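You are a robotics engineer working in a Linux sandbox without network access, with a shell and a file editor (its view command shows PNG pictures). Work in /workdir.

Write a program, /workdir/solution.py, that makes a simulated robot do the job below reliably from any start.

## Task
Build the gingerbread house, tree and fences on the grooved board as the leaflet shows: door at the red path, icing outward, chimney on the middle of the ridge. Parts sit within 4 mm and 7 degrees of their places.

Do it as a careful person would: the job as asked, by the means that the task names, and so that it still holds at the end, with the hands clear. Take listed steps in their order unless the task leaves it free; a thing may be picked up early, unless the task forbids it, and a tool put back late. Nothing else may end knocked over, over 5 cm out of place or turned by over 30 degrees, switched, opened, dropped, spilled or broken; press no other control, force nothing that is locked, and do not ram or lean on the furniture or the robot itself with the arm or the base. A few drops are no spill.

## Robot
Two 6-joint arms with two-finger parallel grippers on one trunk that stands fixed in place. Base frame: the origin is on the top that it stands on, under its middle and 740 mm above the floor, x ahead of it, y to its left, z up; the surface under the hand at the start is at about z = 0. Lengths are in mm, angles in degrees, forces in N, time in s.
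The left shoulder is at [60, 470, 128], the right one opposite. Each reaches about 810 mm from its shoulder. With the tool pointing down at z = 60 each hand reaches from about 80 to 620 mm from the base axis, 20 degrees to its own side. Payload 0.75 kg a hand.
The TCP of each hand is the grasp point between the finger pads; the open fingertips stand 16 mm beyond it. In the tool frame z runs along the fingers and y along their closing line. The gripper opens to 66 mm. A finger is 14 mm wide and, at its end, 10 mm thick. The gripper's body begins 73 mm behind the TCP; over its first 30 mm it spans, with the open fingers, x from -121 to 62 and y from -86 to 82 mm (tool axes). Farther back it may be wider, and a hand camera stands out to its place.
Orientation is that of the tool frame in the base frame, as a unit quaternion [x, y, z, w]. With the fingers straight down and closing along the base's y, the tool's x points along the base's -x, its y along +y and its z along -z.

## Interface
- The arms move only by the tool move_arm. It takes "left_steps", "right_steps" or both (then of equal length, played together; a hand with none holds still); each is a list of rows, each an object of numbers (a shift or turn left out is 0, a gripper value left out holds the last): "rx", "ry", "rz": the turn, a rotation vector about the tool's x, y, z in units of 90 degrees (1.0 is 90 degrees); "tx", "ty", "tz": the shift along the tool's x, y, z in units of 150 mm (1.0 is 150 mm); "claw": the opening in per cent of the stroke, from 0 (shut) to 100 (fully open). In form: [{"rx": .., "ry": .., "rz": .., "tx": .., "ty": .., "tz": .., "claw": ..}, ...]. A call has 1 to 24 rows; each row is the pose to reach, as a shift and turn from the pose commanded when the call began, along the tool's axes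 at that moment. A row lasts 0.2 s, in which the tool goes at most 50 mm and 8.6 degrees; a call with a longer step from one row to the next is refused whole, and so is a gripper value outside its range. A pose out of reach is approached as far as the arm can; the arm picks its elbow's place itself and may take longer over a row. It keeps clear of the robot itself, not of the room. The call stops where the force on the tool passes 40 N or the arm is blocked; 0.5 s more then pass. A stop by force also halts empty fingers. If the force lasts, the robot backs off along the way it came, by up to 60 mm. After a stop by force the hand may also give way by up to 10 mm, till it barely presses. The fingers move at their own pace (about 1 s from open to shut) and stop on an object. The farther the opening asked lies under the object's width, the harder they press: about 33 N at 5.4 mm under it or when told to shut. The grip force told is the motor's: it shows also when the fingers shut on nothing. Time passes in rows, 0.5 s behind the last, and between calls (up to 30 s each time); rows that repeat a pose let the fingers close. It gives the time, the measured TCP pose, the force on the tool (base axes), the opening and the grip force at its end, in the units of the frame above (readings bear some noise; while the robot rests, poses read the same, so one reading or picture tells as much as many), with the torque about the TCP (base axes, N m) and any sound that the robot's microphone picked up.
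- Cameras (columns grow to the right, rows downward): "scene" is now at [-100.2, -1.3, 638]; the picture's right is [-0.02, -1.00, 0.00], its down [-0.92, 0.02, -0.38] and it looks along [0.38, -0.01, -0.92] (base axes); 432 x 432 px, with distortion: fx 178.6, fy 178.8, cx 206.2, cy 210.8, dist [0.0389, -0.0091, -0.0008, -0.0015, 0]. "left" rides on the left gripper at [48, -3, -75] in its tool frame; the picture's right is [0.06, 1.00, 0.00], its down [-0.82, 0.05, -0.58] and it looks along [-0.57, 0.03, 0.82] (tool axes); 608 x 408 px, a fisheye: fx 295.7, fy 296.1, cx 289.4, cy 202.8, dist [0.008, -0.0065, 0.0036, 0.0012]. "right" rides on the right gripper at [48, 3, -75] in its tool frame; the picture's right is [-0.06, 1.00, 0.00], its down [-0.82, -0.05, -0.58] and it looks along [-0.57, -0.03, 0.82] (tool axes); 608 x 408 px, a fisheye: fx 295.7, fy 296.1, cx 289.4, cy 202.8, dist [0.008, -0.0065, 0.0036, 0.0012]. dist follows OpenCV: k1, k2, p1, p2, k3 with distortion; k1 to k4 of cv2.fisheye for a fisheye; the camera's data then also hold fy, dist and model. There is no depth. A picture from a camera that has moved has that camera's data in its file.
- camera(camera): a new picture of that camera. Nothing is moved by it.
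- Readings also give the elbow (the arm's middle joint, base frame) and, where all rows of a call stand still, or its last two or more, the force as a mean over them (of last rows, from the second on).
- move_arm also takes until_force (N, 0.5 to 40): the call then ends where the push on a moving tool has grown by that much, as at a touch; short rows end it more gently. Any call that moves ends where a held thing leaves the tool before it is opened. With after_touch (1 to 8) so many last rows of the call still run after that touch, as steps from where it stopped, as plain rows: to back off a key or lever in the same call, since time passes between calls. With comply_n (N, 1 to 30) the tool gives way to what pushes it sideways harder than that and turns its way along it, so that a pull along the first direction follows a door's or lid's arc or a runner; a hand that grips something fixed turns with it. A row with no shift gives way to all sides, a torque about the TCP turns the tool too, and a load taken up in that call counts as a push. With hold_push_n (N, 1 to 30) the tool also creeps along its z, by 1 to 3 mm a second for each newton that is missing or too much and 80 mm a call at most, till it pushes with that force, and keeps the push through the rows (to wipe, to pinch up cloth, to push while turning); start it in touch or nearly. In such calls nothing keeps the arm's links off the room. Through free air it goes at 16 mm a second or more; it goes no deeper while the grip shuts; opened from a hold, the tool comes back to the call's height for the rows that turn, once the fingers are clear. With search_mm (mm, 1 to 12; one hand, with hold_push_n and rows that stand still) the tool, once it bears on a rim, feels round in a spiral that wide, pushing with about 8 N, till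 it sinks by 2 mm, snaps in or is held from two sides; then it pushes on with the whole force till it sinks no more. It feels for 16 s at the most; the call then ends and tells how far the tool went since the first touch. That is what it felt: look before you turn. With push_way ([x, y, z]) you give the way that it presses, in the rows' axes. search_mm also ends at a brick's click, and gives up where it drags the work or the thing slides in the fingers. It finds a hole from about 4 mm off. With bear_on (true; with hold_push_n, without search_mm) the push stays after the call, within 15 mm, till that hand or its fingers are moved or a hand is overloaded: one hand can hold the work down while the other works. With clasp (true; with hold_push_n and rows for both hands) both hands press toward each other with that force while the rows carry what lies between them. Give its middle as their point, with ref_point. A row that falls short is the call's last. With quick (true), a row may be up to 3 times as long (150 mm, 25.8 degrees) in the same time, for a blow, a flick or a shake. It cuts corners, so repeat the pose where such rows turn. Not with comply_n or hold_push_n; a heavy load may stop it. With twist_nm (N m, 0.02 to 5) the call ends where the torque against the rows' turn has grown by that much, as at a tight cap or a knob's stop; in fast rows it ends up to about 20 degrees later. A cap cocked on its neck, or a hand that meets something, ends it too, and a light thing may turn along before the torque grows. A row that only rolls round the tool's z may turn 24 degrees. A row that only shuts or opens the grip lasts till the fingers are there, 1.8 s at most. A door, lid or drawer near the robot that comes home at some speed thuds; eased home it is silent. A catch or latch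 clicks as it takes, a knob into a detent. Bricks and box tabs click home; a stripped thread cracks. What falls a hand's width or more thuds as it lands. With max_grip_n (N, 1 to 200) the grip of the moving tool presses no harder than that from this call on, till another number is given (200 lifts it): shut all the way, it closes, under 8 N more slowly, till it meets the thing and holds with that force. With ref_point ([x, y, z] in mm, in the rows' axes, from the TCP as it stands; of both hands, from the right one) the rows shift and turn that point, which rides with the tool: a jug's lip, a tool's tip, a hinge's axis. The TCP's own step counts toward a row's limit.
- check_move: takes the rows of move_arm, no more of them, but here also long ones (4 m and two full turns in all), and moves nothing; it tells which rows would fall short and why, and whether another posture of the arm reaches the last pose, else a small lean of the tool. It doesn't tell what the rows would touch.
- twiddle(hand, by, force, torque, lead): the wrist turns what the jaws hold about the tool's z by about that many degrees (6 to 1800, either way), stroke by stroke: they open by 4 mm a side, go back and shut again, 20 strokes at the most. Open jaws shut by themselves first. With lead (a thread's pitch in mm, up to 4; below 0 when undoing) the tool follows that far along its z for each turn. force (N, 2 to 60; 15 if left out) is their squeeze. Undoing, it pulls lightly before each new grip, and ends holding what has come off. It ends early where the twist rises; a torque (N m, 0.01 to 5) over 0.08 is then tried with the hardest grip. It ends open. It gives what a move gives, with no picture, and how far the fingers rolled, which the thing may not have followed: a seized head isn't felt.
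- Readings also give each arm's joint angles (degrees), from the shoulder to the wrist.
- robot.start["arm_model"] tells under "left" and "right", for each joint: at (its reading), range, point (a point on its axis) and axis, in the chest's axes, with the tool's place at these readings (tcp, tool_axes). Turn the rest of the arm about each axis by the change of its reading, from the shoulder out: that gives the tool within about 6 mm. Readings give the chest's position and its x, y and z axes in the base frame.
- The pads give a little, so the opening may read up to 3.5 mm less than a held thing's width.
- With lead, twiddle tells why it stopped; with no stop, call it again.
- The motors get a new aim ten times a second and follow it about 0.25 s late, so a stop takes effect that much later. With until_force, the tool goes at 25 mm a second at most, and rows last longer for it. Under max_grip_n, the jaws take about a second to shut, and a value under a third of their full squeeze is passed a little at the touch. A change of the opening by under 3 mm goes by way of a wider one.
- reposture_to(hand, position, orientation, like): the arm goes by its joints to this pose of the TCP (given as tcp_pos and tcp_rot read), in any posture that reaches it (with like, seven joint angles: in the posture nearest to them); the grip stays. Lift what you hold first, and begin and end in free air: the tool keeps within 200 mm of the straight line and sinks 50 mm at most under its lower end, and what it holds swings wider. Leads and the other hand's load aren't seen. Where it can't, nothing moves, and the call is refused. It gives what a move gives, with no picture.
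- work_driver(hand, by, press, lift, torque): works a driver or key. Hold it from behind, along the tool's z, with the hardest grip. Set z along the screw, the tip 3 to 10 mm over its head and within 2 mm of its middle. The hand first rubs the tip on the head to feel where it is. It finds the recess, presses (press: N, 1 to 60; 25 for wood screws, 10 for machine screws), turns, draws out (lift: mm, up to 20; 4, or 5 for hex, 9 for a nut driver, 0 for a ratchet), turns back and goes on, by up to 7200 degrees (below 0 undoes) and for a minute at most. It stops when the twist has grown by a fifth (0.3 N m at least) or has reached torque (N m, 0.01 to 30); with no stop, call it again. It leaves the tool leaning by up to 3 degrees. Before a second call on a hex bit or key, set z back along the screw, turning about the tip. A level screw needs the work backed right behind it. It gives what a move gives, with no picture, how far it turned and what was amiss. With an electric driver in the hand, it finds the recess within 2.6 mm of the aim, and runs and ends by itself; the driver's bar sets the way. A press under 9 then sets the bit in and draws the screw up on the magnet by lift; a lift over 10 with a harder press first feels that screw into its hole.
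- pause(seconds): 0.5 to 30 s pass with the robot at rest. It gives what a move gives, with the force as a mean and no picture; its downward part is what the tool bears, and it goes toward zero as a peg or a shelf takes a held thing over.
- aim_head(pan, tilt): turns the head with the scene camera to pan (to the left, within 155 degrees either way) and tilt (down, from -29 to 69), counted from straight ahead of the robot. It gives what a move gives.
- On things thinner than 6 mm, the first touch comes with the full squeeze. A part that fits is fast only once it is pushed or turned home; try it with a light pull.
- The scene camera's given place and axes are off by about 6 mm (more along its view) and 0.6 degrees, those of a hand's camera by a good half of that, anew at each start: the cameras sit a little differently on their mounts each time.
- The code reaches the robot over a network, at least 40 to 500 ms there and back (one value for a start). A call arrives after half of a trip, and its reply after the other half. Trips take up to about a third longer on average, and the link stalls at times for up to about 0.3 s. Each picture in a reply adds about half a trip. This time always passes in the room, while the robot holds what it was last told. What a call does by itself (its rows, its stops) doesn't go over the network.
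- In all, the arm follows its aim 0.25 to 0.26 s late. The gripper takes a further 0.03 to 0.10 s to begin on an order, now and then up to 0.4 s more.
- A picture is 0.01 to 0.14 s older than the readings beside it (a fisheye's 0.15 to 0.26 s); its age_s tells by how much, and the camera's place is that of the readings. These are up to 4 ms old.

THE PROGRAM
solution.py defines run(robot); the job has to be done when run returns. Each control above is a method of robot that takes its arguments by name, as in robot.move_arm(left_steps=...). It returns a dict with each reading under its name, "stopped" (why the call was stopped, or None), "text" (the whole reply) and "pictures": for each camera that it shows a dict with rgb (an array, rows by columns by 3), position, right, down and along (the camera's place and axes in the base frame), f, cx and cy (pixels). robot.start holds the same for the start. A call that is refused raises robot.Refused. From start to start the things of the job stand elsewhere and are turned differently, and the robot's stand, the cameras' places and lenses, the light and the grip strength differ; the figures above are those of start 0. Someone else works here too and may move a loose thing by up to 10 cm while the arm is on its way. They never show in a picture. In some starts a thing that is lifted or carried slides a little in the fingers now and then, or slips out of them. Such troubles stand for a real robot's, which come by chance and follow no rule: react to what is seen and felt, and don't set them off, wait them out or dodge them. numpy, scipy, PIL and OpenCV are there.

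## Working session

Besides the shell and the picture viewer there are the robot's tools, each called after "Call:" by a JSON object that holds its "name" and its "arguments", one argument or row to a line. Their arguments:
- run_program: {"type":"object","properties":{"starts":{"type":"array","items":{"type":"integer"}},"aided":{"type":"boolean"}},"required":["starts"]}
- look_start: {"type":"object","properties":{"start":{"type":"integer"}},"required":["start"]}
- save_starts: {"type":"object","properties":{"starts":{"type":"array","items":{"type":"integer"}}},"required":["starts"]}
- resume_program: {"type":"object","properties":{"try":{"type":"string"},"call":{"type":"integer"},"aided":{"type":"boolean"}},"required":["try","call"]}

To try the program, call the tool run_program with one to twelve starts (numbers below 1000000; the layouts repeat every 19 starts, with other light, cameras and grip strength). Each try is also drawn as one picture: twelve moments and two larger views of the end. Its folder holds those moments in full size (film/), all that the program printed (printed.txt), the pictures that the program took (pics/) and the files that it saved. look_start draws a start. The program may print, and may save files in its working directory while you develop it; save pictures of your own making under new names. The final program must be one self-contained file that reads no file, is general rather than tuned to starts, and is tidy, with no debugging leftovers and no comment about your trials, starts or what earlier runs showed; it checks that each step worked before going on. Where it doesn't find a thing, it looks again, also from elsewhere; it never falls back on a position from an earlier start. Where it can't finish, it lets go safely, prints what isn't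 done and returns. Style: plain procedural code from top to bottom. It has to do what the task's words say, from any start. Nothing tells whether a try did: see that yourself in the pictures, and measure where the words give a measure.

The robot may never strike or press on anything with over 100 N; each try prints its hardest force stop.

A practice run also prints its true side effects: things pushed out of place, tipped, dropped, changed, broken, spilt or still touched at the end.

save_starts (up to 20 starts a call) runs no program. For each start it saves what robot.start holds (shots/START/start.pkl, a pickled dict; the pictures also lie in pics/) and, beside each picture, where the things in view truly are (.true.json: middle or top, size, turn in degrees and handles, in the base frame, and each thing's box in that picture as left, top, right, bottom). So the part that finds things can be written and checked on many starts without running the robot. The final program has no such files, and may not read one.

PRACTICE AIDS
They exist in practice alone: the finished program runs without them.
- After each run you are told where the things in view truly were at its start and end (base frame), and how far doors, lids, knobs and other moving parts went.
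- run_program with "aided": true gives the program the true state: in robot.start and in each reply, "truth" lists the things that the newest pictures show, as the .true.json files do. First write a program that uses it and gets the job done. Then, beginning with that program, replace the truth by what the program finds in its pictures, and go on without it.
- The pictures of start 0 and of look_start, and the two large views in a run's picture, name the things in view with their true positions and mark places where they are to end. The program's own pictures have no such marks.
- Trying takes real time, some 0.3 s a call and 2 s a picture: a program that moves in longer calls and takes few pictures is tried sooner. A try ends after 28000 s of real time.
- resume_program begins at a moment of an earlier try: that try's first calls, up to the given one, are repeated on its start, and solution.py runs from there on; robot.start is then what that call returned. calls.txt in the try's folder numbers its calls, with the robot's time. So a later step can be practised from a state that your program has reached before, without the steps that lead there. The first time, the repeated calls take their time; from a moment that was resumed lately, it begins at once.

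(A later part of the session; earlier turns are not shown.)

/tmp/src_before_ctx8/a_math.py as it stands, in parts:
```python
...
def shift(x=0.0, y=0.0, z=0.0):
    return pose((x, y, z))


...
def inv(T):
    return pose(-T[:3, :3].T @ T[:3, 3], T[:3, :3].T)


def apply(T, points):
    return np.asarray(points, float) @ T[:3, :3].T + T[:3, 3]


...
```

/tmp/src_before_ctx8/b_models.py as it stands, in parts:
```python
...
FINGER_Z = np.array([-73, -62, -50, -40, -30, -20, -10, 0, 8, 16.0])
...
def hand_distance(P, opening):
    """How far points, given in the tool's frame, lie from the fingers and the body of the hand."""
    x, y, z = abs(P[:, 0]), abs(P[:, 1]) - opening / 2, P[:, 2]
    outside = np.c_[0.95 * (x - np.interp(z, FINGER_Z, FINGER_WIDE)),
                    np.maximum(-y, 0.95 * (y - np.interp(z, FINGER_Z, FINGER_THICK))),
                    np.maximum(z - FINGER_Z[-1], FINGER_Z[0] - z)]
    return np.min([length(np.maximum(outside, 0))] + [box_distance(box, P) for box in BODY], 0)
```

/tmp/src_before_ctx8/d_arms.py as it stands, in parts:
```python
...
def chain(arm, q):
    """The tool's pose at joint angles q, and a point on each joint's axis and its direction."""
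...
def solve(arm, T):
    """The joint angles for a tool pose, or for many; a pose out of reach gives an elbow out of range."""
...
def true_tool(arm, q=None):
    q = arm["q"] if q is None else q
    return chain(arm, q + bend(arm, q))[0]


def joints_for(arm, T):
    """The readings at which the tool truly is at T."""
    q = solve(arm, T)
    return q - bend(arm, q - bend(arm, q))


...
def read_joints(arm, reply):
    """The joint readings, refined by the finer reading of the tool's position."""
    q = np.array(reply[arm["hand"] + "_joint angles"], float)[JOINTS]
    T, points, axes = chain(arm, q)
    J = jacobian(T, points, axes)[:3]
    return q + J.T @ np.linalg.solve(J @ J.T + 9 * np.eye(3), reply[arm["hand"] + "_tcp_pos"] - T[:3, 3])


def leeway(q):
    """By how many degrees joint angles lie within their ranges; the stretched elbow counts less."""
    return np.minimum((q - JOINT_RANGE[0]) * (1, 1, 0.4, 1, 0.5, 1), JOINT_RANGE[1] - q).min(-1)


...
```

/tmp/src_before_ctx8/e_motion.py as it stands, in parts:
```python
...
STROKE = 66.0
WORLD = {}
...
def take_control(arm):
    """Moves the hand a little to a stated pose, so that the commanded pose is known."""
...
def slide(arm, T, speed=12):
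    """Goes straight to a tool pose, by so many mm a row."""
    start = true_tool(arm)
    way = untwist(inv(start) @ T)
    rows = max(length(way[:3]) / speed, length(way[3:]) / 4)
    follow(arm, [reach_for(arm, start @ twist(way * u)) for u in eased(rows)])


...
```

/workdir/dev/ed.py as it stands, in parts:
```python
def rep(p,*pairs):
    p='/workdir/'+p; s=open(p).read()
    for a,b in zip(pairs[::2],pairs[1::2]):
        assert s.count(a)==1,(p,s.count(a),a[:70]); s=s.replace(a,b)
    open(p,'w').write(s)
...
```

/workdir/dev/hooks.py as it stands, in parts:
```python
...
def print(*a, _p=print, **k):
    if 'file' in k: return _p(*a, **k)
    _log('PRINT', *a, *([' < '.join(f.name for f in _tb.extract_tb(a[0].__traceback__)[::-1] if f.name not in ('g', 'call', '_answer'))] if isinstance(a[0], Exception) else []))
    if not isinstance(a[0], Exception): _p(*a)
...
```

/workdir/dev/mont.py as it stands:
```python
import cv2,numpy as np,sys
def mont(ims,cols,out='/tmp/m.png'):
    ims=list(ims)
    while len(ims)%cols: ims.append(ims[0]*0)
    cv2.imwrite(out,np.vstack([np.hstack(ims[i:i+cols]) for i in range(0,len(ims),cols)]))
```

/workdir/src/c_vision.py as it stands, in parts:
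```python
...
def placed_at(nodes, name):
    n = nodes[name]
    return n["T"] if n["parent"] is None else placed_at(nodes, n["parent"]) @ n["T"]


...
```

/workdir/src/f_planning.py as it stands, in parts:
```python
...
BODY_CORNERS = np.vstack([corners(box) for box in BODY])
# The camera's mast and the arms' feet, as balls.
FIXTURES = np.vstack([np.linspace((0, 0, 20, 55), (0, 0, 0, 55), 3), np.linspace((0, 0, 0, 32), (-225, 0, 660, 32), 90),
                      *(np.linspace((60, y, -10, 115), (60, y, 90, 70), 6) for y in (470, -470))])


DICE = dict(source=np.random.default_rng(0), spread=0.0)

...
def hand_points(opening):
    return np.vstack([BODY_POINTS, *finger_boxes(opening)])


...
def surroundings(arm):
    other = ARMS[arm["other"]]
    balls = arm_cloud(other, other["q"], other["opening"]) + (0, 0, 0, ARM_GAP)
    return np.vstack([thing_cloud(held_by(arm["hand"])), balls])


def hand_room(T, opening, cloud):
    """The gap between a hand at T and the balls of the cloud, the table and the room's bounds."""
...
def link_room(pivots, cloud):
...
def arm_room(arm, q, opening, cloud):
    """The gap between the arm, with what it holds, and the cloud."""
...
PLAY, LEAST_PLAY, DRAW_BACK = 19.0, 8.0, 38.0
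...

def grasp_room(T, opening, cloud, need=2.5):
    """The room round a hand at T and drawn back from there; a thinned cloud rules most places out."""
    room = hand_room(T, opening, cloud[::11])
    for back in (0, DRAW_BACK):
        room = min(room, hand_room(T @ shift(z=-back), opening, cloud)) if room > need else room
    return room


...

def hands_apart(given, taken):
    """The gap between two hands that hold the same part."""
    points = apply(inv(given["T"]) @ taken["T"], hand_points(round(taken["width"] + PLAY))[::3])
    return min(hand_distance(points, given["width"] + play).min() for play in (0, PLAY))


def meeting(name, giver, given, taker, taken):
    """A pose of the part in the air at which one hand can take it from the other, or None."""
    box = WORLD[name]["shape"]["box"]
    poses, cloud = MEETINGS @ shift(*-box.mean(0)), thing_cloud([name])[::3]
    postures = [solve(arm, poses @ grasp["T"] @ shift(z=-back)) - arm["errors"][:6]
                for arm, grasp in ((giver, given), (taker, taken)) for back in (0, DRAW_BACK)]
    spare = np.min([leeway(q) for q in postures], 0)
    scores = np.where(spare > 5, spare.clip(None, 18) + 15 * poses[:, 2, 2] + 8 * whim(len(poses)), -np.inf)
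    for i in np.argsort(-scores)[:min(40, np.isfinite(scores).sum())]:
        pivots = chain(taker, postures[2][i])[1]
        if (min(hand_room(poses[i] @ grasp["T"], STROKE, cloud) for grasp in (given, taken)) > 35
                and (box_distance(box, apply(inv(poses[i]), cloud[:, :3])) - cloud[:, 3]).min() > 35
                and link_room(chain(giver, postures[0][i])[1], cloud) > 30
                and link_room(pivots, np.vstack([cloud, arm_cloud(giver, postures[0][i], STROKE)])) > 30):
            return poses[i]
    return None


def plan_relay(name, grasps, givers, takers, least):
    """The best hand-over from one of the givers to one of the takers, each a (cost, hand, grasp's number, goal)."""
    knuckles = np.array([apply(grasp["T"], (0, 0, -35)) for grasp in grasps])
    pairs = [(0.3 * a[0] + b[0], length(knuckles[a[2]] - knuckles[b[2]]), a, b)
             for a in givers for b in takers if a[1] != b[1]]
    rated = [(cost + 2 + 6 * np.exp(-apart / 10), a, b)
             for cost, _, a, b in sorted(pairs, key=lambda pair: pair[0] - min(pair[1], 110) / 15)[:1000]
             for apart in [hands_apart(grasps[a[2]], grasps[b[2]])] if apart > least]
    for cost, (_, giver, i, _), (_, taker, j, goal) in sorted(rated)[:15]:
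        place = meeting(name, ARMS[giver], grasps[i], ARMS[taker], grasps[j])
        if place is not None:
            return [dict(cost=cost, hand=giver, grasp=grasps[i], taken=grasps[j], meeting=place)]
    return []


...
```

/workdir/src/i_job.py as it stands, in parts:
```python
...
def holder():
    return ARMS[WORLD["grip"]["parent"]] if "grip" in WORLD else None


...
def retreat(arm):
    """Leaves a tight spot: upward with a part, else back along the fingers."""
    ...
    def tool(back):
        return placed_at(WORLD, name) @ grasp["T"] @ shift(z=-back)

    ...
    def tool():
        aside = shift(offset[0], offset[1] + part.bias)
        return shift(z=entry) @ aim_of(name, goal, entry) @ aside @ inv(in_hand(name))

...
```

```bash
cd /workdir && cat src/i_job.py
```

```text
# ---------------------------------------------------------------- handling the parts

FINGERTIPS = np.array([(0, 0, 16.0), (0, 0, 0)])
ATTEMPTS = 6
OFFSETS = ((0, 0), (0, 0.3), (0.9, 0.9), (-0.9, -0.7))  # where a part is tried, along and across its slot
RELEASES = collections.Counter()


def holder():
    return ARMS[WORLD["grip"]["parent"]] if "grip" in WORLD else None


def in_hand(name):
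    return WORLD["grip"]["T"] @ WORLD[name]["T"]


def stand_off(arm, T, opening):
    """A posture a hand's width short of a tool pose, from which to look before going on."""
    inward, cloud = unit((arm["shoulder"] - T[:3, 3]) * (1, 1, 0)), surroundings(arm)
    for rise, pull in ((80, 0), (80, 40), (60, 80), (45, 0), (45, 50), (30, 100), (20, 0), (20, 40)):
        q = joints_for(arm, shift(*inward * pull + (0, 0, rise)) @ T)
        if leeway(q) > 2 and arm_room(arm, q, opening, cloud) > 20:
            return q
    return reach_for(arm, T)


def retreat(arm):
    """Leaves a tight spot: upward with a part, else back along the fingers."""
    for _ in range(5):
        T = true_tool(arm)
        T = shift(z=22) @ T if arm is holder() else T @ shift(z=-22)
        if arm_room(arm, arm["q"], arm["opening"], surroundings(arm)) > 14 or leeway(joints_for(arm, T)) < 0:
            break
        slide(arm, T)


def draw_back(name, T):
    """How far a hand at T must draw back for its fingertips to be clear of a part."""
    P = apply(inv(T) @ placed_at(WORLD, name), WORLD[name]["shape"]["points"])
    return max(DRAW_BACK, FINGER_Z[-1] + 8 - P[abs(P[:, 0]) < 8, 2].min(initial=0))


def play_at(arm, T, width):
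    """By how much the fingers have room to open at a tool pose."""
    cloud = surroundings(arm)
    return next((play for play in (PLAY, 13) if grasp_room(T, width + play, cloud) > 3), LEAST_PLAY)


def let_go(arm, name, width):
    """Opens the fingers as wide as there is room for, and draws them back."""
    T = true_tool(arm)
    send(arm, [arm["q"] + slack(arm, arm["q"])[0]])
    set_opening(arm, width + play_at(arm, T, width))
    slide(arm, T @ shift(z=-draw_back(name, T)), 8)


def grip(arm, name, grasp, play=PLAY):
    """Lines the hand up with a part by its own camera and shuts it there."""
    opening, tracked = grasp["width"] + play, company(name, lineage(WORLD, name)[-1])

    def tool(back):
        return placed_at(WORLD, name) @ grasp["T"] @ shift(z=-back)

    clear = draw_back(name, tool(0))
    if not holder():
        travel(arm, stand_off(arm, tool(clear), STROKE), opening)
        observe([arm], tracked)
    travel(arm, reach_for(arm, tool(clear)), opening)
    observe([arm], tracked)
    settle(arm, tool(clear), FINGERTIPS, 2.5)
    slide(arm, tool(0), 10)
    if settle(arm, tool(0), FINGERTIPS, 1.3) > 4:
        raise Trouble(f"the fingers can't get at the {name}")
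    off = untwist(inv(true_tool(arm)) @ tool(0))
    set_opening(arm, 0)
    if not -5 < arm["opening"] - grasp["width"] < 2.5:
        set_opening(arm, opening)
        raise Trouble(f"the fingers missed the {name}")
    sigma = KNOB_SIGMA if grasp["width"] == 2 * KNOB_RADIUS else GRIP_SIGMA
    return {"grip": dict(node(twist(off * (sigma > 1.5)), arm["hand"], None, sigma), width=grasp["width"],
                         opening=arm["opening"]),
            name: node(inv(grasp["T"]), "grip", WORLD[name]["shape"])}


def pick(arm, name, grasp):
    lift = PARTS[name].clear if WORLD[name]["parent"] == "board" else 30
    go_to_rest(ARMS[arm["other"]])
    WORLD.update(grip(arm, name, grasp))
    slide(arm, shift(z=lift) @ true_tool(arm), 8)


def facing_cost(arm, T):
    """Ranks viewpoints that are near, quickly reached and face a plate at T."""
    def cost(postures, stands, cameras):
        facing = abs(unit(cameras[:, :3, 3] - T[:3, 3]) @ T[:3, 1])
        return 10 * (1 - facing) + stands[:, 2] / 50 + abs(postures - arm["q"]).max(1) / 40
    return cost


def check_grip(arm, name):
    """Lets the free hand look how a part sits in the fingers."""
    other = ARMS[arm["other"]]
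    choices = viewpoints(other, WORLD, [name], arm["hand"], surroundings(other), arm_boxes(arm, arm["q"], arm["opening"]),
                         facing_cost(other, placed_at(WORLD, name)), 8)
    observe([other, arm] if move_to_view(other, choices) else [arm], [name])


def hand_over(giver, name, grasp, place):
    taker, width = ARMS[giver["other"]], WORLD["grip"]["width"]
    go_to_rest(taker)
    travel(giver, reach_for(giver, place @ inv(in_hand(name))))
    check_grip(giver, name)
    WORLD.update(grip(taker, name, grasp))
    let_go(giver, name, width)
    retreat(giver)
    go_to_rest(giver)


def aim_of(name, goal, height=0):
    """Where a part belongs, going by where its guides really stand at that height, or else at its middle."""
    board = placed_at(WORLD, "board")
    point = apply(goal, (0, 0, height or WORLD[name]["shape"]["box"][:, 2].mean()))
    drifts = [apply(WORLD[guide]["T"] @ inv(PARTS[guide].goal), point) - point
              for guide in PARTS[name].guides if WORLD[guide]["parent"] == "board"]
    return board @ shift(*np.mean(drifts or [np.zeros(3)], 0).clip(-2, 2)) @ goal


def nearest_goal(name):
    return min(goals_of(name), key=lambda goal: gap(placed_at(WORLD, "board") @ goal, placed_at(WORLD, name))[1])


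def offset_of(name):
    """How a part is shifted and turned against its place."""
    return untwist(inv(aim_of(name, nearest_goal(name))) @ placed_at(WORLD, name))


def misplacement(name):
    """By how many mm a part's middle and by how many degrees it is off its place."""
    middle = shift(*WORLD[name]["shape"]["box"].mean(0))
    return gap(middle, twist(offset_of(name)) @ middle)


def is_caught(name):
    """Whether a part is so deep in the slots of others that it stays there, and would drag them along if lifted."""
    off = offset_of(name)
    return PARTS[name].entries[-1] > CAUGHT > off[2] and length(off[:2]) < 10 and length(off[3:]) < 15


def watch_place(arm, name, goal):
    """Brings the other hand's camera to where it sees the part go in; gives the arms that can look."""
    other, part, width = ARMS[arm["other"]], PARTS[name], WORLD["grip"]["width"]
    heights = (0, min(part.entries[-1], 28) + 8, part.clear)
    tools = [shift(z=height) @ aim_of(name, goal) @ inv(in_hand(name)) for height in heights]
    postures = [joints_for(arm, T) for T in tools + [tools[0] @ shift(z=-DRAW_BACK)]]
    points = np.vstack([apply(T @ in_hand(name), WORLD[name]["shape"]["points"]) for T in tools])
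    cloud = np.vstack([surroundings(other), np.insert(points, 3, 0, 1), *(arm_cloud(arm, q, width) for q in postures)])
    nodes, boxes = {**WORLD, arm["hand"]: node(tools[1])}, arm_boxes(arm, postures[1], width)
    for margin in (35, 22):
        if move_to_view(other, viewpoints(other, nodes, company(name, "board"), "board", cloud, boxes,
                                          facing_cost(other, aim_of(name, goal)), 14, margin)):
            return [arm, other]
    go_to_rest(other)
    return [arm]


def foot(name):
    """Two points on a held part's lower edge, in the tool's frame."""
    (x0, _, z0), (x1, _, _) = WORLD[name]["shape"]["box"]
    return apply(in_hand(name), [(0.8 * x0, 0, z0), (0.8 * x1, 0, z0)])


def sink(arm, name, T, level, rocks, by_shoulder):
    """Lowers the tool in short steps to a level over T, rocking it where it binds; tells whether it got there."""
    def height():
        return true_tool(arm)[2, 3] - T[2, 3]

    while height() > level + 1.2 and rocks >= 0:
        start = height()
        drop = min(7, start - level + 2)
        if by_shoulder:
            step_joints(arm, shoulder_step(arm, arm["q"], foot(name).mean(0), drop))
        else:
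            slide(arm, shift(z=start - drop) @ T, 4)
        if start - height() < 0.4 * drop:
            rocks -= 1
            if rocks >= 0:
                rock(arm)
    return height() < level + 1.2


def lead_in(arm, name, T, drop):
    """The tool pose from which the shoulder alone, which goes truest, lowers a part by so much to where it is at T."""
    q = reach_for(arm, T)
    return true_tool(arm, q + shoulder_step(arm, q, foot(name).mean(0), -drop))


def edge_toward(arm, name, T, axes):
    """Nudges a part that is between others toward where it is with the tool at T, but only in these of its axes."""
    now = true_tool(arm) @ in_hand(name)
    step = twist(untwist(inv(now) @ T @ in_hand(name)) * axes)
    settle(arm, now @ step @ inv(in_hand(name)), foot(name), 0.8, 3)


def enter(arms, name, goal, entry, offset):
    """Lines a part up just over a height and takes it past there; tells whether it went."""
    arm, part = arms[0], PARTS[name]

    def tool():
        aside = shift(offset[0], offset[1] + part.bias)
        return shift(z=entry) @ aim_of(name, goal, entry) @ aside @ inv(in_hand(name))

    def over():
        return lead_in(arm, name, tool(), 5.5 if entry else 8)

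    if entry == part.entries[0]:
        for _ in range(3):
            before = over()
            settle(arm, before, foot(name), 1.5)
            observe(arms, company(name, "board"))
            if length(apply(over(), foot(name)) - apply(before, foot(name))).max() < 2.5:
                break
        settle(arm, over(), foot(name), 0.8)
    else:
        slide(arm, over())
        if any(offset):  # between other parts, nudges soon make it bind: only after a miss, and only across the slots
            observe(arms, company(name, "board"))
            edge_toward(arm, name, over(), (0, 1, 0, 0, 0, 1))
    return sink(arm, name, tool(), -4.5 if entry else 0, 2 if entry else 0, True) or not entry


def insert(arms, name, goal, tolerance):
    """Brings a part from over its place down into it; tells whether it is to be let go there."""
    arm, part = arms[0], PARTS[name]

    def tool(height):
        return shift(z=height) @ aim_of(name, goal) @ inv(in_hand(name))

    settle(arm, tool(part.clear), foot(name), 2.5)
    if all(any(enter(arms, name, goal, entry, offset) for offset in OFFSETS) for entry in part.entries):
        if part.entries[-1]:
            sink(arm, name, tool(0), 0, 2, False)
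        observe(arms, company(name, "board"))
        distance, angle = misplacement(name)
        if is_caught(name) or distance < tolerance and angle < 4:
            return True
    slide(arm, shift(z=tool(part.clear)[2, 3] - true_tool(arm)[2, 3]) @ true_tool(arm), 8)
    observe(arms, company(name, "board"))
    return False


def leave(arm, name):
    """Lets a part go on the board, and notes how it was held."""
    T, grasp = inv(placed_at(WORLD, "board")) @ placed_at(WORLD, name), dict(T=inv(in_hand(name)))
    grasp["width"] = WORLD.pop("grip")["width"]
    WORLD[name] = dict(node(T, "board", WORLD[name]["shape"], SETTLING_SIGMA), hand=arm["hand"], grasp=grasp)
    RELEASES[name] += 1
    let_go(arm, name, grasp["width"])


def confirm(arms, name):
    """Looks how a part has come to rest on the board or in its rack; one let go too high in slots may have sunk."""
    off = offset_of(name)
    shares = np.arange(0, off[2] - 2.5, 5) / off[2] if is_caught(name) else []
    sunk = [{name: dict(WORLD[name], T=WORLD[name]["T"] @ inv(twist(off)) @ twist(off * share))} for share in shares]
    observe(arms, company(name, WORLD[name]["parent"]), sunk)
    if WORLD[name]["matched"] >= 15:
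        distance, angle = misplacement(name)
        WORLD[name].update(home=WORLD[name]["T"], sigma=SEATED_SIGMA,
                           done=distance < min(2.5 + 0.3 * RELEASES[name], 3.8) and angle < 5)


def place(arm, name, goal):
    """Takes a held part over its place, puts it in and lets go."""
    def tool():
        return shift(z=PARTS[name].clear) @ aim_of(name, goal) @ inv(in_hand(name))

    go_to_rest(ARMS[arm["other"]])
    travel(arm, stand_off(arm, tool(), arm["opening"]))
    arms = watch_place(arm, name, goal)
    observe(arms, company(name, "board"))
    travel(arm, reach_for(arm, tool()))
    observe(arms, company(name, "board"))
    WORLD["grip"]["sigma"] = MEASURED_GRIP_SIGMA
    tolerances = (2.8,) * 3 if PARTS[name].entries[-1] else (1.6, 2, 2.4, 2.8)  # what is laid on stays as it is laid
    if not any(insert(arms, name, goal, tolerance) for tolerance in tolerances):
        raise Trouble(f"the {name} does not go into its place")
    leave(arm, name)
    confirm(arms[::-1], name)


def press_home(name):
    """Takes hold again of a part that sticks in its slots, and works it down from there."""
    arm, grasp, goal = ARMS[WORLD[name]["hand"]], WORLD[name]["grasp"], nearest_goal(name)
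    WORLD.update(grip(arm, name, grasp, play_at(arm, placed_at(WORLD, name) @ grasp["T"], grasp["width"])))
    arms = watch_place(arm, name, goal)
    observe(arms, company(name, "board"))
    T, height = aim_of(name, goal) @ inv(in_hand(name)), offset_of(name)[2]
    slide(arm, shift(z=4) @ true_tool(arm))
    edge_toward(arm, name, lead_in(arm, name, shift(z=height) @ T, 4), (1, 0, 1, 0, 0, 0))
    if sink(arm, name, T, max(height - 4.5, 0), 2, True):
        sink(arm, name, T, 0, 2, False)
    observe(arms, company(name, "board"))
    leave(arm, name)
    confirm(arms[::-1], name)


def is_home(name):
    return WORLD[name].get("done", False)


def is_covered(name):
    return any(WORLD[other]["parent"] == "board" for other in PARTS[name].cover)


def check_on(name):
    """Looks at a part on the board or in a rack from up to three sides; if none shows it, it is lost."""
    arm, base, used = free_arm_near(name), WORLD[name]["parent"], []
    go_to_rest(ARMS[arm["other"]])

    def cost(postures, stands, cameras):
        fresh = length(cameras[:, None, :3, 3] - np.reshape(used, (-1, 3))).min(1, initial=np.inf) > 120
        return np.where(fresh, facing_cost(arm, placed_at(WORLD, name))(postures, stands, cameras), np.inf)

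    for _ in range(3):
        with contextlib.suppress(Unseen):
            aim_camera(arm, name, cost)
            used.append((true_tool(arm) @ camera_mount(arm))[:3, 3])
            confirm([arm], name)
        if "home" in WORLD[name]:
            return
    WORLD.update(set_down(name, NOWHERE))


def carry_on(name):
    """Takes the next step that brings a part to its place."""
    arm, goals, base = holder(), goals_of(name), WORLD[name]["parent"]
    if doubt("board"):
        return find("board")
    if base == name + " spot" and (doubt(name) or placed_at(WORLD, name)[2, 3] < -100):
        return find(name)
    if base in RACKS and doubt(base):
        return find(base)
    if base in ("board", *RACKS) and "home" not in WORLD[name]:
        return check_on(name)
    if base == "board" and is_caught(name):
        return press_home(name)
    holding = arm and (arm["hand"], dict(T=inv(in_hand(name)), width=WORLD["grip"]["width"], cost=0, least=0.5))
    plan = plan_carry(name, make_grasps(PARTS[name].model), [placed_at(WORLD, "board") @ goal for goal in goals],
                      PARTS[name].clear, holding)
    if not arm:
        pick(ARMS[plan["hand"]], name, plan["grasp"])
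    elif "goal" in plan:
        place(arm, name, goals[plan["goal"]])
    else:
        hand_over(arm, name, plan["taken"], plan["meeting"])


def build_in(name):
    for _ in range(14):
        if is_home(name) or "home" in WORLD[name] and is_covered(name):
            return
        carry_on(name)
    raise Trouble(f"the {name} does not get to its place")


# ---------------------------------------------------------------- the job


def set_up(robot):
    SCENE.update(robot=robot, tint=colour_cast(robot.start["pictures"]["scene"]))
    WORLD["scene eye"] = node(camera_pose(robot.start["pictures"]["scene"]))
    shapes = {**{name: name for name in LOOSE}, **{name: part.model for name, part in PARTS.items()}}
    for name, kind in shapes.items():
        WORLD[name] = node(NOWHERE, None, MODELS[kind])
        WORLD.update(set_down(name, NOWHERE))
    for name, part in PARTS.items():
        if part.rack:
            WORLD[name] = dict(node(shift(*part.slot), part.rack, MODELS[part.model], SEATED_SIGMA), home=shift(*part.slot))
    for hand in HANDS:
        ARMS[hand] = make_arm(robot, hand)
    take_readings(robot.start, HANDS)
    for arm in ARMS.values():
        take_control(arm)
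        glide(arm, rest_posture(arm))


def get_bearings(_):
    survey(LOOSE)
    find("board")
    calibrate()
    survey(RACKS)
    for rack in RACKS:
        find(rack)
    survey(("heap", "leaflet", "chimney"))
    with contextlib.suppress(Unseen):
        find("chimney")


def unseat(name):
    """Takes it as open again where exactly a part stands in its slot."""
    WORLD[name].pop("home", None)
    WORLD[name].update(sigma=2 * SETTLING_SIGMA, done=False)


def clear_hands():
    """Gets both arms out of tight spots and back to rest; a part that is caught in its slots stays there."""
    for name in filter(is_caught, held_by("grip")):
        leave(holder(), name)
    for arm in sorted(ARMS.values(), key=lambda arm: arm is holder()):
        if arm["shut"] and arm is not holder():
            set_opening(arm, arm["opening"] + LEAST_PLAY)
        retreat(arm)
        take_control(arm)
    for arm in sorted(ARMS.values(), key=lambda arm: arm is holder()):
        go_to_rest(arm)


def recover(name):
    """Gets the hands clear after a trouble, and looks where things are now."""
    if holder():
        set_opening(holder(), 0)
        if holder()["opening"] < WORLD["grip"]["opening"] - 3:
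            del WORLD["grip"]
            WORLD.update(set_down(name, NOWHERE))
    clear_hands()
    for thing in LOOSE:
        if WORLD[thing]["parent"] == thing + " spot":
            WORLD[thing + " spot"]["doubt"] = max(doubt(thing), STALE)
    survey([thing for thing in LOOSE if WORLD[thing]["parent"] == thing + " spot"])
    if holder():
        check_grip(holder(), name)
    elif name in PARTS and WORLD[name]["parent"] in ("board", *RACKS):
        unseat(name)


def persist(step, name):
    """Runs a step, and after a trouble anew, a few times."""
    for attempt in range(ATTEMPTS):
        DICE["spread"] = 0.4 * attempt
        try:
            if attempt:
                recover(name)
            return step(name)
        except (Trouble, SCENE["robot"].Refused) as trouble:
            print(trouble)
    raise Trouble(f"giving up after {ATTEMPTS} attempts")


def inspect(_):
    """Looks at the finished work with each hand; what does not show where it belongs is no longer taken as home."""
    counts = dict.fromkeys(PARTS, 0)
    for arm in ARMS.values():
        go_to_rest(ARMS[arm["other"]])
        aim_camera(arm, "board", lambda postures, stands, cameras: abs(stands[:, 1] - 46) / 5 + abs(stands[:, 2] - 360) / 20)
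        WORLD.update(refind(arm, "board", LOOSE_SIGMA))
        counts = {name: count + np.array([WORLD[name]["matched"], WORLD[name]["shown"]]) for name, count in counts.items()}
    for name, (matched, shown) in counts.items():
        if matched + 5 < 0.6 * shown:
            unseat(name)


def give_up():
    """Sets down what is held on a free spot of the table and gets the hands clear."""
    clear_hands()
    arm = holder()
    if arm:
        name = held_by(arm["hand"])[0]
        T = true_tool(arm)
        T = shift(z=2 - apply(placed_at(WORLD, name), WORLD[name]["shape"]["points"])[:, 2].min()) @ T
        tools = [shift(x, y) @ shift(*-T[:2, 3]) @ T for x in range(150, 500, 40) for y in range(-500, 501, 40)]
        cloud = thing_cloud([name])
        T = max((T for T in tools if leeway(joints_for(arm, T)) > 5), key=lambda T: length(cloud[:, :2] - T[:2, 3]).min())
        travel(arm, stand_off(arm, T, arm["opening"]))
        slide(arm, T, 8)
        WORLD[name] = node(placed_at(WORLD, name), None, WORLD[name]["shape"])
        let_go(arm, name, WORLD.pop("grip")["width"])
        go_to_rest(arm)


def run(robot):
    try:
        set_up(robot)
        persist(get_bearings, "board")
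        for _ in range(4):
            releases = RELEASES.total()
            for name in PARTS:
                persist(build_in, name)
            if RELEASES.total() == releases:
                break
            persist(inspect, "board")
        persist(lambda _: [go_to_rest(arm) for arm in ARMS.values()], "board")
    except (Trouble, robot.Refused) as trouble:
        print(trouble)
        with contextlib.suppress(Trouble, robot.Refused):
            give_up()
    undone = [name for name in PARTS if not is_home(name)]
    print("Not done: " + ", ".join(undone) if undone else "All parts are in their places.")
```

```bash
cd /workdir && ls runs | tail -12; grep -n -m12 -E "STOPPED|TROUBLE|PRINT" runs/026_start120/log.txt | cut -c1-330; echo; grep -n -m6 -E "STOPPED|TROUBLE|PRINT" runs/026_start121/log.txt | cut -c1-330; echo; grep -n -E "STOPPED|TROUBLE|PRINT" runs/026_start115/log.txt | cut -c1-200; cat dev/lib.py; cat dev/plans.py
```

```text
024_start110
024_start111
024_start113
025_start111
026_start113
026_start115
026_start117
026_start118
026_start120
026_start121
026_start125
026_start126
156:[200 t515 c131] TROUBLE in retreat right : the right arm was stopped: out of reach
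157:[200 t515 c131] PRINT the right arm was stopped: out of reach send < follow < slide < retreat < hand_over < carry_on < carry_on < build_in < persist
162:[202 t516 c131] TROUBLE in retreat right : the right arm was stopped: out of reach
163:[202 t516 c131] PRINT the right arm was stopped: out of reach send < follow < slide < retreat < clear_hands < recover < persist
168:[204 t518 c131] TROUBLE in retreat right : the right arm was stopped: out of reach
169:[204 t518 c131] PRINT the right arm was stopped: out of reach send < follow < slide < retreat < clear_hands < recover < persist
174:[206 t520 c131] TROUBLE in retreat right : the right arm was stopped: out of reach
175:[206 t520 c131] PRINT the right arm was stopped: out of reach send < follow < slide < retreat < clear_hands < recover < persist
180:[208 t522 c131] TROUBLE in retreat right : the right arm was stopped: out of reach
181:[208 t522 c131] PRINT the right arm was stopped: out of reach send < follow < slide < retreat < clear_hands < recover < persist
186:[210 t523 c131] TROUBLE in retreat right : the right arm was stopped: out of reach
187:[210 t523 c131] PRINT the right arm was stopped: out of reach send < follow < slide < retreat < clear_hands < recover < persist

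140:[190 t590 c149] TROUBLE in retreat right : the right arm was stopped: out of reach
141:[190 t590 c149] PRINT the right arm was stopped: out of reach send < follow < slide < retreat < hand_over < carry_on < carry_on < build_in < persist
146:[192 t592 c149] TROUBLE in retreat right : the right arm was stopped: out of reach
147:[192 t592 c149] PRINT the right arm was stopped: out of reach send < follow < slide < retreat < clear_hands < recover < persist
152:[194 t594 c149] TROUBLE in retreat right : the right arm was stopped: out of reach
153:[194 t594 c149] PRINT the right arm was stopped: out of reach send < follow < slide < retreat < clear_hands < recover < persist

131:[161 t433 c135] TROUBLE in hand_over left first wall : there is no free way for the right arm
132:[161 t433 c135] PRINT there is no free way for the right arm travel < grip < hand_over < carry_on < carry_on < build_in < persist
195:[250 t635 c180] TROUBLE in hand_over left second wall : there is no free way for the right arm
196:[250 t635 c180] PRINT there is no free way for the right arm travel < grip < hand_over < carry_on < carry_on < build_in < persist
216:[269 t686 c194] TROUBLE in hand_over left second wall : there is no free way for the right arm
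217:[269 t686 c194] PRINT there is no free way for the right arm travel < grip < hand_over < carry_on < carry_on < build_in < persist
237:[289 t740 c209] TROUBLE in hand_over left second wall : there is no free way for the right arm
238:[289 t740 c209] PRINT there is no free way for the right arm travel < grip < hand_over < carry_on < carry_on < build_in < persist
359:[474 t1057 c274] TROUBLE in place right second roof : the second roof does not go into its place
360:[474 t1057 c274] PRINT the second roof does not go into its place place < carry_on < carry_on < build_in < persist
570:[776 t1728 c436] PRINT All parts are in their places.
import glob,pickle,json,sys,time
for _f in sorted(glob.glob('/workdir/src/*.py')): exec(compile(open(_f).read(),_f,'exec'))
sys.path.insert(0,'/workdir/dev')
from mont import mont
np.set_printoptions(suppress=True,linewidth=220,precision=2)
def loadpic(f):
    p=json.load(open(f.replace('.png','.json'))); p['rgb']=cv2.imread(f)[:,:,::-1].copy(); return p
def overlay(nodes,cam,view,tracked,s=2,reach=1.5,allpts=False):
    im=cv2.resize(np.ascontiguousarray(view['pic']['rgb'][:,:,::-1]),None,fx=s,fy=s,interpolation=cv2.INTER_CUBIC)
    im=(255*(im/255.)**.75).astype('u1')
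    cs,_=cv2.findContours(cv2.resize((view['range']<FAR).astype('u1'),None,fx=s,fy=s,interpolation=0),cv2.RETR_LIST,cv2.CHAIN_APPROX_NONE); cv2.drawContours(im,cs,-1,(255,128,0),1)
    things=[(n['shape'],placed_at(nodes,k)) for k,n in nodes.items() if n['shape']]
    for k in tracked:
        if allpts:
            for u in project(view['pic'],apply(inv(placed_at(nodes,cam))@placed_at(nodes,k),nodes[k]['shape']['edges'][:,:3])):
                cv2.circle(im,tuple(((u+.5)*s-.5).round().astype(int)),0,(255,255,0),-1)
        se=visible_edges(view,placed_at(nodes,cam),nodes[k]['shape'],placed_at(nodes,k),things)
        if not len(se['P']): continue
        o=find_edges(view,se,reach)
        for u,oo in zip(se['uv'],o):
            cv2.circle(im,tuple(((u+.5)*s-.5).round().astype(int)),1,(0,0,255) if np.isnan(oo) else (0,255,0) if abs(oo)<.5 else (0,255,255),-1)
    return np.ascontiguousarray(im[::-1,::-1])
def tcp(r,h): return pose(r[h+'_tcp_pos'],Rotation.from_quat(r[h+'_tcp_rot']).as_matrix())
def truth(s):
    return json.load(open(f'/workdir/shots/{s%19}/pics/000_scene.true.json'))['things']
def tpose(t,z=None):
    return shift(t['centre'][0],t['centre'][1],t['foot_top_z'][1] if z is None else z)@turn(z=t['yaw'])
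def tget(tr,n): return [t for t in tr if n in t['name']]
def heavy(nodes): return {k:{**n,'shape':MODELS.get(n['shape'])} for k,n in nodes.items()}
def load_state(f):
    d=pickle.load(open(f,'rb')); WORLD.clear(); WORLD.update(heavy(d['world'])); import os
    for h in HANDS: ARMS[h]=dict(d['arms'][h],lens=loadpic(f'/workdir/shots/0/pics/000_{h}.png'))
    return d
def load_fit(run,n):
    d=pickle.load(open(f'{run}/fit{n:03d}.pkl','rb')); views={}
    for k,c in d['calls'].items():
        h=k.split()[0]; p=loadpic(picfile(run,c)); v=make_view(p,d['tints'][h]); v['range']=cv2.imdecode(d['ranges'][k],-1).astype('f4') if 'ranges' in d else (FAR*(1-np.unpackbits(d['hidden'][k]).reshape(v['range'].shape))).astype('f4'); views[k]=v
    d.update(views=views,before=heavy(d['before']),after=heavy(d['after'])); return d
def show_fit(run,n,s=1.5,which='after',**k):
    d=load_fit(run,n); return [overlay(d[which],c,v,d['tracked'],s=s,**k) for c,v in d['views'].items()]
def picfile(run,c):
    cams=[int(l.split()[0]) for l in open(run+'/calls.txt') if l.split()[-1]=='camera' and l[0].isdigit()]
    fs=sorted((f for f in glob.glob(run+'/pics/*.png') if not f.split('/')[-1].startswith('000')),key=lambda f:int(f.split('/')[-1].split('_')[0]))
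    return fs[cams[-len(fs):].index(c)]
def crop(r,n,i,name,w=110,s=4,size=500,which='after',N=None,**k):
    d=load_fit(r,n); c,v=list(d['views'].items())[i]; N=N or d[which]
    u=project(v['pic'],apply(inv(placed_at(N,c))@placed_at(N,name),N[name]['shape']['box'].mean(0)))
    im=overlay(N,c,v,d['tracked'],s=s,**k); H,W=im.shape[:2]; x,y=int(np.clip(W-u[0]*s,0,W)),int(np.clip(H-u[1]*s,0,H))
    im=cv2.copyMakeBorder(im,w*s,w*s,w*s,w*s,0); return cv2.resize(im[y:y+2*w*s,x:x+2*w*s],(size,size),interpolation=cv2.INTER_AREA)
def load_view(f):
    d=pickle.load(open(f,'rb')); p=dict(d['pic'],rgb=cv2.imdecode(d['png'],-1)); v=make_view(p,d['tint']); v['range']=cv2.imdecode(d['rng'],-1).astype('f4')
    WORLD.clear(); WORLD.update(heavy(d['world'])); return {d['eye']:v},d
# plans.py run...: what the planner chooses at each pick of earlier runs, and how well the grasp holds after a slide
exec(open('/workdir/dev/lib.py').read())
def later(name,g,s):
    if g['width']!=THICK: return -1
    P=apply(g['T'],PAD); return inside_outline(WORLD[name]['shape']['prisms'][0],P[:,[0,2]]+(0,s)).mean()
for r in sorted(sum((glob.glob(f'runs/{a}*') for a in sys.argv[1:]),[])):
    out=[]; seen=set(); t=time.time()
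    for l in open(r+'/log.txt'):
        w=l.split()
        if len(w)>4 and w[3]=='pick':
            name=' '.join(w[5:])
            if name in seen or 'roof' in name or name=='chimney': continue
            seen.add(name)
            try: load_state(r+'/state%04d.pkl'%int(w[0][1:]))
            except FileNotFoundError: continue
            try:
                p=plan_carry(name,make_grasps(PARTS[name].model),[placed_at(WORLD,'board')@g for g in goals_of(name)],PARTS[name].clear)
                out.append('%s %s%.1f %.0f%s'%(''.join(x[:2] for x in name.split()),p['hand'][0],p['cost'],10*later(name,p['grasp'],13),'>%.0f'%(10*later(name,p['taken'],13)) if 'taken' in p else ''))
            except Trouble as e: out.append(name+' NONE')
    print(r[5:],' | '.join(out),'%.0fs'%(time.time()-t),flush=True)
```

```bash
cd /workdir && cp -r src /tmp/src_before_ctx9 && cat dev/ed.py && cat > /tmp/e1.py <<'EOF'
exec(open('dev/ed.py').read())
rep('src/f_planning.py',
'''# The camera's mast and the arms' feet, as balls.
FIXTURES = np.vstack([np.linspace((0, 0, 20, 55), (0, 0, 0, 55), 3), np.linspace((0, 0, 0, 32), (-225, 0, 660, 32), 90),
                      *(np.linspace((60, y, -10, 115), (60, y, 90, 70), 6) for y in (470, -470))])


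DICE''',
'''# The camera's mast and the arms' feet, as balls.
FIXTURES = np.vstack([np.linspace((0, 0, 20, 55), (0, 0, 0, 55), 3), np.linspace((0, 0, 0, 32), (-225, 0, 660, 32), 90),
                      *(np.linspace((60, y, -10, 115), (60, y, 128, 75), 8) for y in (470, -470))])
DICE''',
'''def grasp_room(T, opening, cloud, need=2.5):''',
'''def draw_back(name, T):
    """How far a hand at T, in a part's frame, must draw back for its fingertips to be clear of the part."""
    P = apply(inv(T), WORLD[name]["shape"]["points"])
    return max(DRAW_BACK, FINGER_Z[-1] + 8 - P[abs(P[:, 0]) < 8, 2].min(initial=0))


def grasp_room(T, opening, cloud, need=2.5):''',
'''def hands_apart(given, taken):
    """The gap between two hands that hold the same part."""
    points = apply(inv(given["T"]) @ taken["T"], hand_points(round(taken["width"] + PLAY))[::3])
    return min(hand_distance(points, given["width"] + play).min() for play in (0, PLAY))
''',
'''def hands_apart(fixed, moving, back=0):
    """The gap between two hands at the same part, one of them drawn back by so much."""
    points = apply(inv(fixed["T"]) @ moving["T"] @ shift(z=-back), hand_points(round(moving["width"] + PLAY))[::3])
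    return min(hand_distance(points, fixed["width"] + play).min() for play in (0, PLAY))


def can_pass(name, given, taken, least):
    """Whether each of two hands can come to a part and leave it while the other holds it."""
    return all(hands_apart(fixed, moving, share * draw_back(name, moving["T"])) > least
               for share in (1, 0.5, 1.4) for fixed, moving in ((given, taken), (taken, given)))
''',
'''    postures = [solve(arm, poses @ grasp["T"] @ shift(z=-back)) - arm["errors"][:6]
                for arm, grasp in ((giver, given), (taker, taken)) for back in (0, DRAW_BACK)]
''',
'''    tools = [poses @ grasp["T"] @ shift(z=-back) for grasp in (given, taken)
             for back in (0, draw_back(name, grasp["T"]) + 8)]
    postures = [solve(arm, T) - arm["errors"][:6] for arm, T in zip((giver, giver, taker, taker), tools)]
''',
'''        if (min(hand_room(poses[i] @ grasp["T"], STROKE, cloud) for grasp in (given, taken)) > 35
''',
'''        if (all(hand_room(T[i], STROKE, cloud) > 35 for T in tools)
''',
'''    for cost, (_, giver, i, _), (_, taker, j, goal) in sorted(rated)[:15]:
''',
'''    roomy = ((cost, a, b) for cost, a, b in sorted(rated) if can_pass(name, grasps[a[2]], grasps[b[2]], least))
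    for cost, (_, giver, i, _), (_, taker, j, _) in itertools.islice(roomy, 15):
''')
rep('src/i_job.py',
'''    """Leaves a tight spot: upward with a part, else back along the fingers."""
    for _ in range(5):
        T = true_tool(arm)
        T = shift(z=22) @ T if arm is holder() else T @ shift(z=-22)
        if arm_room(arm, arm["q"], arm["opening"], surroundings(arm)) > 14 or leeway(joints_for(arm, T)) < 0:
            break
        slide(arm, T)


def draw_back(name, T):
    """How far a hand at T must draw back for its fingertips to be clear of a part."""
    P = apply(inv(T) @ placed_at(WORLD, name), WORLD[name]["shape"]["points"])
    return max(DRAW_BACK, FINGER_Z[-1] + 8 - P[abs(P[:, 0]) < 8, 2].min(initial=0))
''',
'''    """Leaves a tight spot, unless the way out is tighter still: upward with a part, else back along the fingers."""
    cloud = surroundings(arm)
    for _ in range(5):
        T = shift(z=22) @ true_tool(arm) if arm is holder() else true_tool(arm) @ shift(z=-22)
        now, then = (arm_room(arm, q, arm["opening"], cloud) for q in (arm["q"], joints_for(arm, T)))
        if now > 14 or then < now - 2 or hand_room(T, STROKE, FIXTURES) < 0 or leeway(joints_for(arm, T)) < 0:
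            break
        slide(arm, T)
''',
'''    slide(arm, T @ shift(z=-draw_back(name, T)), 8)''',
'''    slide(arm, T @ shift(z=-draw_back(name, inv(placed_at(WORLD, name)) @ T)), 8)''',
'''    clear = draw_back(name, tool(0))''',
'''    clear = draw_back(name, grasp["T"])''',
'''        retreat(arm)
        take_control(arm)
''',
'''        with contextlib.suppress(Trouble):
            retreat(arm)
        take_control(arm)
''')
EOF
python3 /tmp/e1.py && sed -n 150,200p runs/026_start120/calls.txt | tail -5; python3 - <<'EOF'
import pickle,glob
for f in sorted(glob.glob('/workdir/runs/026_start120/text*.pkl'))[:1]+sorted(glob.glob('/workdir/runs/026_start118/text*.pkl'))[:2]:
    d=pickle.load(open(f,'rb')); print(f,[l for l in d['rep']['text'].split('\n') if 'reach' in l or 'short' in l])
EOF
```

```text
def rep(p,*pairs):
    p='/workdir/'+p; s=open(p).read()
    for a,b in zip(pairs[::2],pairs[1::2]):
        assert s.count(a)==1,(p,s.count(a),a[:70]); s=s.replace(a,b)
    open(p,'w').write(s)
def cut(p,a,b,new):
    p='/workdir/'+p; s=open(p).read(); i=s.index(a); j=s.index(b,i+1) if b else len(s)
    open(p,'w').write(s[:i]+new+s[j:])
196 508.3 s move_arm
197 509.3 s move_arm
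198 510.5 s move_arm
199 513.5 s move_arm
200 514.8 s move_arm
/workdir/runs/026_start120/text0200.pkl ["right hand out of reach, approached as far as the arm can: row 3 (row 3: the arm would meet the robot's body; short by 5.0 mm and 0.0 degrees)"]
/workdir/runs/026_start118/text0484.pkl ["right hand out of reach, approached as far as the arm can: row 5 (row 5: the arm would meet the robot's body; short by 11.0 mm and 0.0 degrees)"]
```

```bash
cd /workdir && cat > /tmp/t1.py <<'EOF'
exec(open('/workdir/dev/lib.py').read())
for f in sorted(glob.glob('runs/02*/text*.pkl'))+sorted(glob.glob('runs/01*/text*.pkl')):
    d=pickle.load(open(f,'rb')); t=[l for l in d['rep']['text'].split('\n') if 'out of reach' in l]
    if not t: continue
    h=t[0].split()[0]; a=d['arms'][h]; q=read_joints(a,d['rep']); T=chain(a,q)[0]
    print(f[5:],h,t[0][60:130],'| room %.1f link %.1f'%(hand_room(T,d['rep'][h+'_gripper_width'],FIXTURES),link_room(chain(a,q)[1],FIXTURES)),T[:3,3])
EOF
python3 /tmp/t1.py
```

```text
026_start118/text0484.pkl right ow 5 (row 5: the arm would meet the robot's body; short by 11.0 mm and | room 8.7 link 23.0 [ 181.19 -389.51   63.1 ]
026_start120/text0200.pkl right ow 3 (row 3: the arm would meet the robot's body; short by 5.0 mm and  | room 6.5 link 16.5 [125.   -11.25 294.34]
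026_start120/text0202.pkl right ow 1 (row 1: the arm would meet the robot's body; short by 6.0 mm and  | room 6.1 link 16.3 [124.93 -11.27 293.53]
026_start120/text0204.pkl right ow 1 (row 1: the arm would meet the robot's body; short by 7.0 mm and  | room 6.2 link 16.1 [124.94 -11.35 293.21]
026_start120/text0206.pkl right ow 1 (row 1: the arm would meet the robot's body; short by 7.0 mm and  | room 6.1 link 16.3 [125.02 -11.48 292.79]
026_start120/text0208.pkl right ow 1 (row 1: the arm would meet the robot's body; short by 7.0 mm and  | room 6.0 link 16.3 [125.03 -11.47 292.52]
026_start120/text0210.pkl right ow 1 (row 1: the arm would meet the robot's body; short by 7.0 mm and  | room 5.8 link 16.3 [124.94 -11.45 292.34]
026_start120/text0211.pkl right ow 1 (row 1: the arm would meet the robot's body; short by 6.0 mm and  | room 5.9 link 16.2 [124.93 -11.33 292.42]
026_start121/text0190.pkl right ow 2 (row 2: the arm would meet the robot's body; short by 5.0 mm and  | room 4.2 link 20.5 [121.92 -23.47 296.31]
026_start121/text0192.pkl right ow 1 (row 1: the arm would meet the robot's body; short by 5.0 mm and  | room 3.8 link 20.8 [121.69 -23.92 295.74]
026_start121/text0194.pkl right ow 1 (row 1: the arm would meet the robot's body; short by 7.0 mm and  | room 3.7 link 20.7 [121.68 -24.07 295.27]
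026_start121/text0196.pkl right ow 1 (row 1: the arm would meet the robot's body; short by 7.0 mm and  | room 3.5 link 20.8 [121.61 -24.19 295.1 ]
026_start121/text0198.pkl right ow 1 (row 1: the arm would meet the robot's body; short by 7.0 mm and  | room 3.3 link 21.0 [121.53 -24.31 294.78]
026_start121/text0200.pkl right ow 1 (row 1: the arm would meet the robot's body; short by 7.0 mm and  | room 3.1 link 21.1 [121.54 -24.36 294.43]
026_start121/text0201.pkl right ow 1 (row 1: the arm would meet the robot's body; short by 7.0 mm and  | room 3.0 link 21.0 [121.54 -24.41 294.3 ]
```

```bash
cd /workdir && cat > /tmp/e2.py <<'EOF'
exec(open('dev/ed.py').read())
rep('src/f_planning.py',
'''# The camera's mast and the arms' feet, as balls.
FIXTURES = np.vstack([np.linspace((0, 0, 20, 55), (0, 0, 0, 55), 3), np.linspace((0, 0, 0, 32), (-225, 0, 660, 32), 90),
                      *(np.linspace((60, y, -10, 115), (60, y, 128, 75), 8) for y in (470, -470))])
''',
'''# The camera's mast and the arms' feet, as balls, with the gap that the robot keeps round them.
FIXTURES = np.vstack([np.linspace((0, 0, 20, 55), (0, 0, 0, 55), 3), np.linspace((0, 0, 0, 40), (-225, 0, 660, 40), 90),
                      *(np.linspace((60, y, -10, 115), (60, y, 128, 83), 8) for y in (470, -470))])
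''')
rep('src/i_job.py','hand_room(T, STROKE, FIXTURES) < 0','hand_room(T, STROKE, FIXTURES) < 3')
EOF
python3 /tmp/e2.py; (python3 dev/plans.py 026 > /tmp/p26.txt &  python3 dev/plans.py 024 > /tmp/p24.txt; wait); cat /tmp/p26.txt /tmp/p24.txt
```

```text
026_start113 doga l1.5 10 | wiga l3.0 10 | fiwa l3.1 8 | sewa l2.1 10 | lotr r1.7 10 | uptr r3.7 6 | fife r6.5 6>10 | sefe r5.1 3 8s
026_start115 doga l1.7 10 | wiga l3.9 9>10 | fiwa l6.1 10>10 | sewa l6.1 10>10 | lotr r1.7 10 | uptr r3.6 6 | fife r6.4 6>10 | sefe r3.2 5 15s
026_start117 doga l1.6 10 | wiga l1.9 10 | fiwa l2.1 10 | sewa l6.1 10>10 | lotr r1.7 10 | uptr r3.6 6 | fife r3.0 5 | sefe r3.4 5 6s
026_start118 doga l1.5 10 | wiga l1.5 10 | fiwa l1.8 10 | sewa l2.0 10 | lotr r1.8 10 | uptr r3.7 6 | fife r6.5 6>10 | sefe r6.9 4>10 7s
026_start120 doga l1.7 10 | wiga l4.0 10>10 | fiwa l6.0 10>10 7s
026_start121 doga l1.8 10 | wiga l1.7 10 | fiwa l6.0 10>10 4s
026_start125 doga l1.5 10 | wiga l1.5 10 | fiwa l2.3 10 | sewa l1.8 10 | lotr r2.0 10 | uptr r6.1 8>8 | fife r2.9 5 | sefe r4.5 5 5s
026_start126 doga l1.5 10 | wiga l1.6 10 | fiwa l1.8 10 | sewa l6.1 10>10 | lotr r1.7 10 | uptr r3.6 6 | fife r2.9 5 | sefe r3.4 5 6s
024_start102 doga l1.8 10 | wiga l1.7 10 | fiwa l6.0 10>10 | sewa l2.3 10 | lotr r1.8 10 | uptr r3.7 6 | fife r3.3 5 | sefe r3.7 5 7s
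024_start104 doga l1.5 10 | wiga l1.5 10 | fiwa l1.8 10 | sewa l1.9 10 | lotr r1.7 10 | uptr r3.7 6 | fife r3.0 5 | sefe r3.8 5 2s
024_start105 doga l1.7 10 | wiga l1.5 10 | fiwa l1.8 10 | sewa l4.3 8 | lotr r2.0 10 | uptr r3.7 6 | fife r3.4 5 | sefe r3.9 5 3s
024_start107 doga l1.5 10 | wiga l1.6 10 | fiwa l1.8 10 | sewa l6.1 10>10 | lotr r1.7 10 | uptr r3.7 6 | fife r2.9 5 | sefe r3.4 5 6s
024_start109 doga l2.2 10 | wiga l1.5 10 | fiwa l1.9 10 | sewa l2.5 10 | lotr r3.9 6 | uptr r3.7 7 | fife r3.1 5 | sefe r3.2 5 3s
024_start110 doga l1.5 10 | wiga l1.5 10 | fiwa l1.8 10 | sewa l2.1 10 | lotr r1.7 10 | uptr r3.7 6 | fife r3.3 5 | sefe r5.4 3 3s
024_start111 doga l1.5 10 | wiga l1.6 10 | fiwa l1.8 10 | sewa l6.0 8>10 | lotr r1.7 10 | uptr r3.8 6 | fife r2.9 5 | sefe r3.6 5 6s
024_start113 doga l1.5 10 | wiga l3.1 10 | fiwa l3.4 8 2s
```

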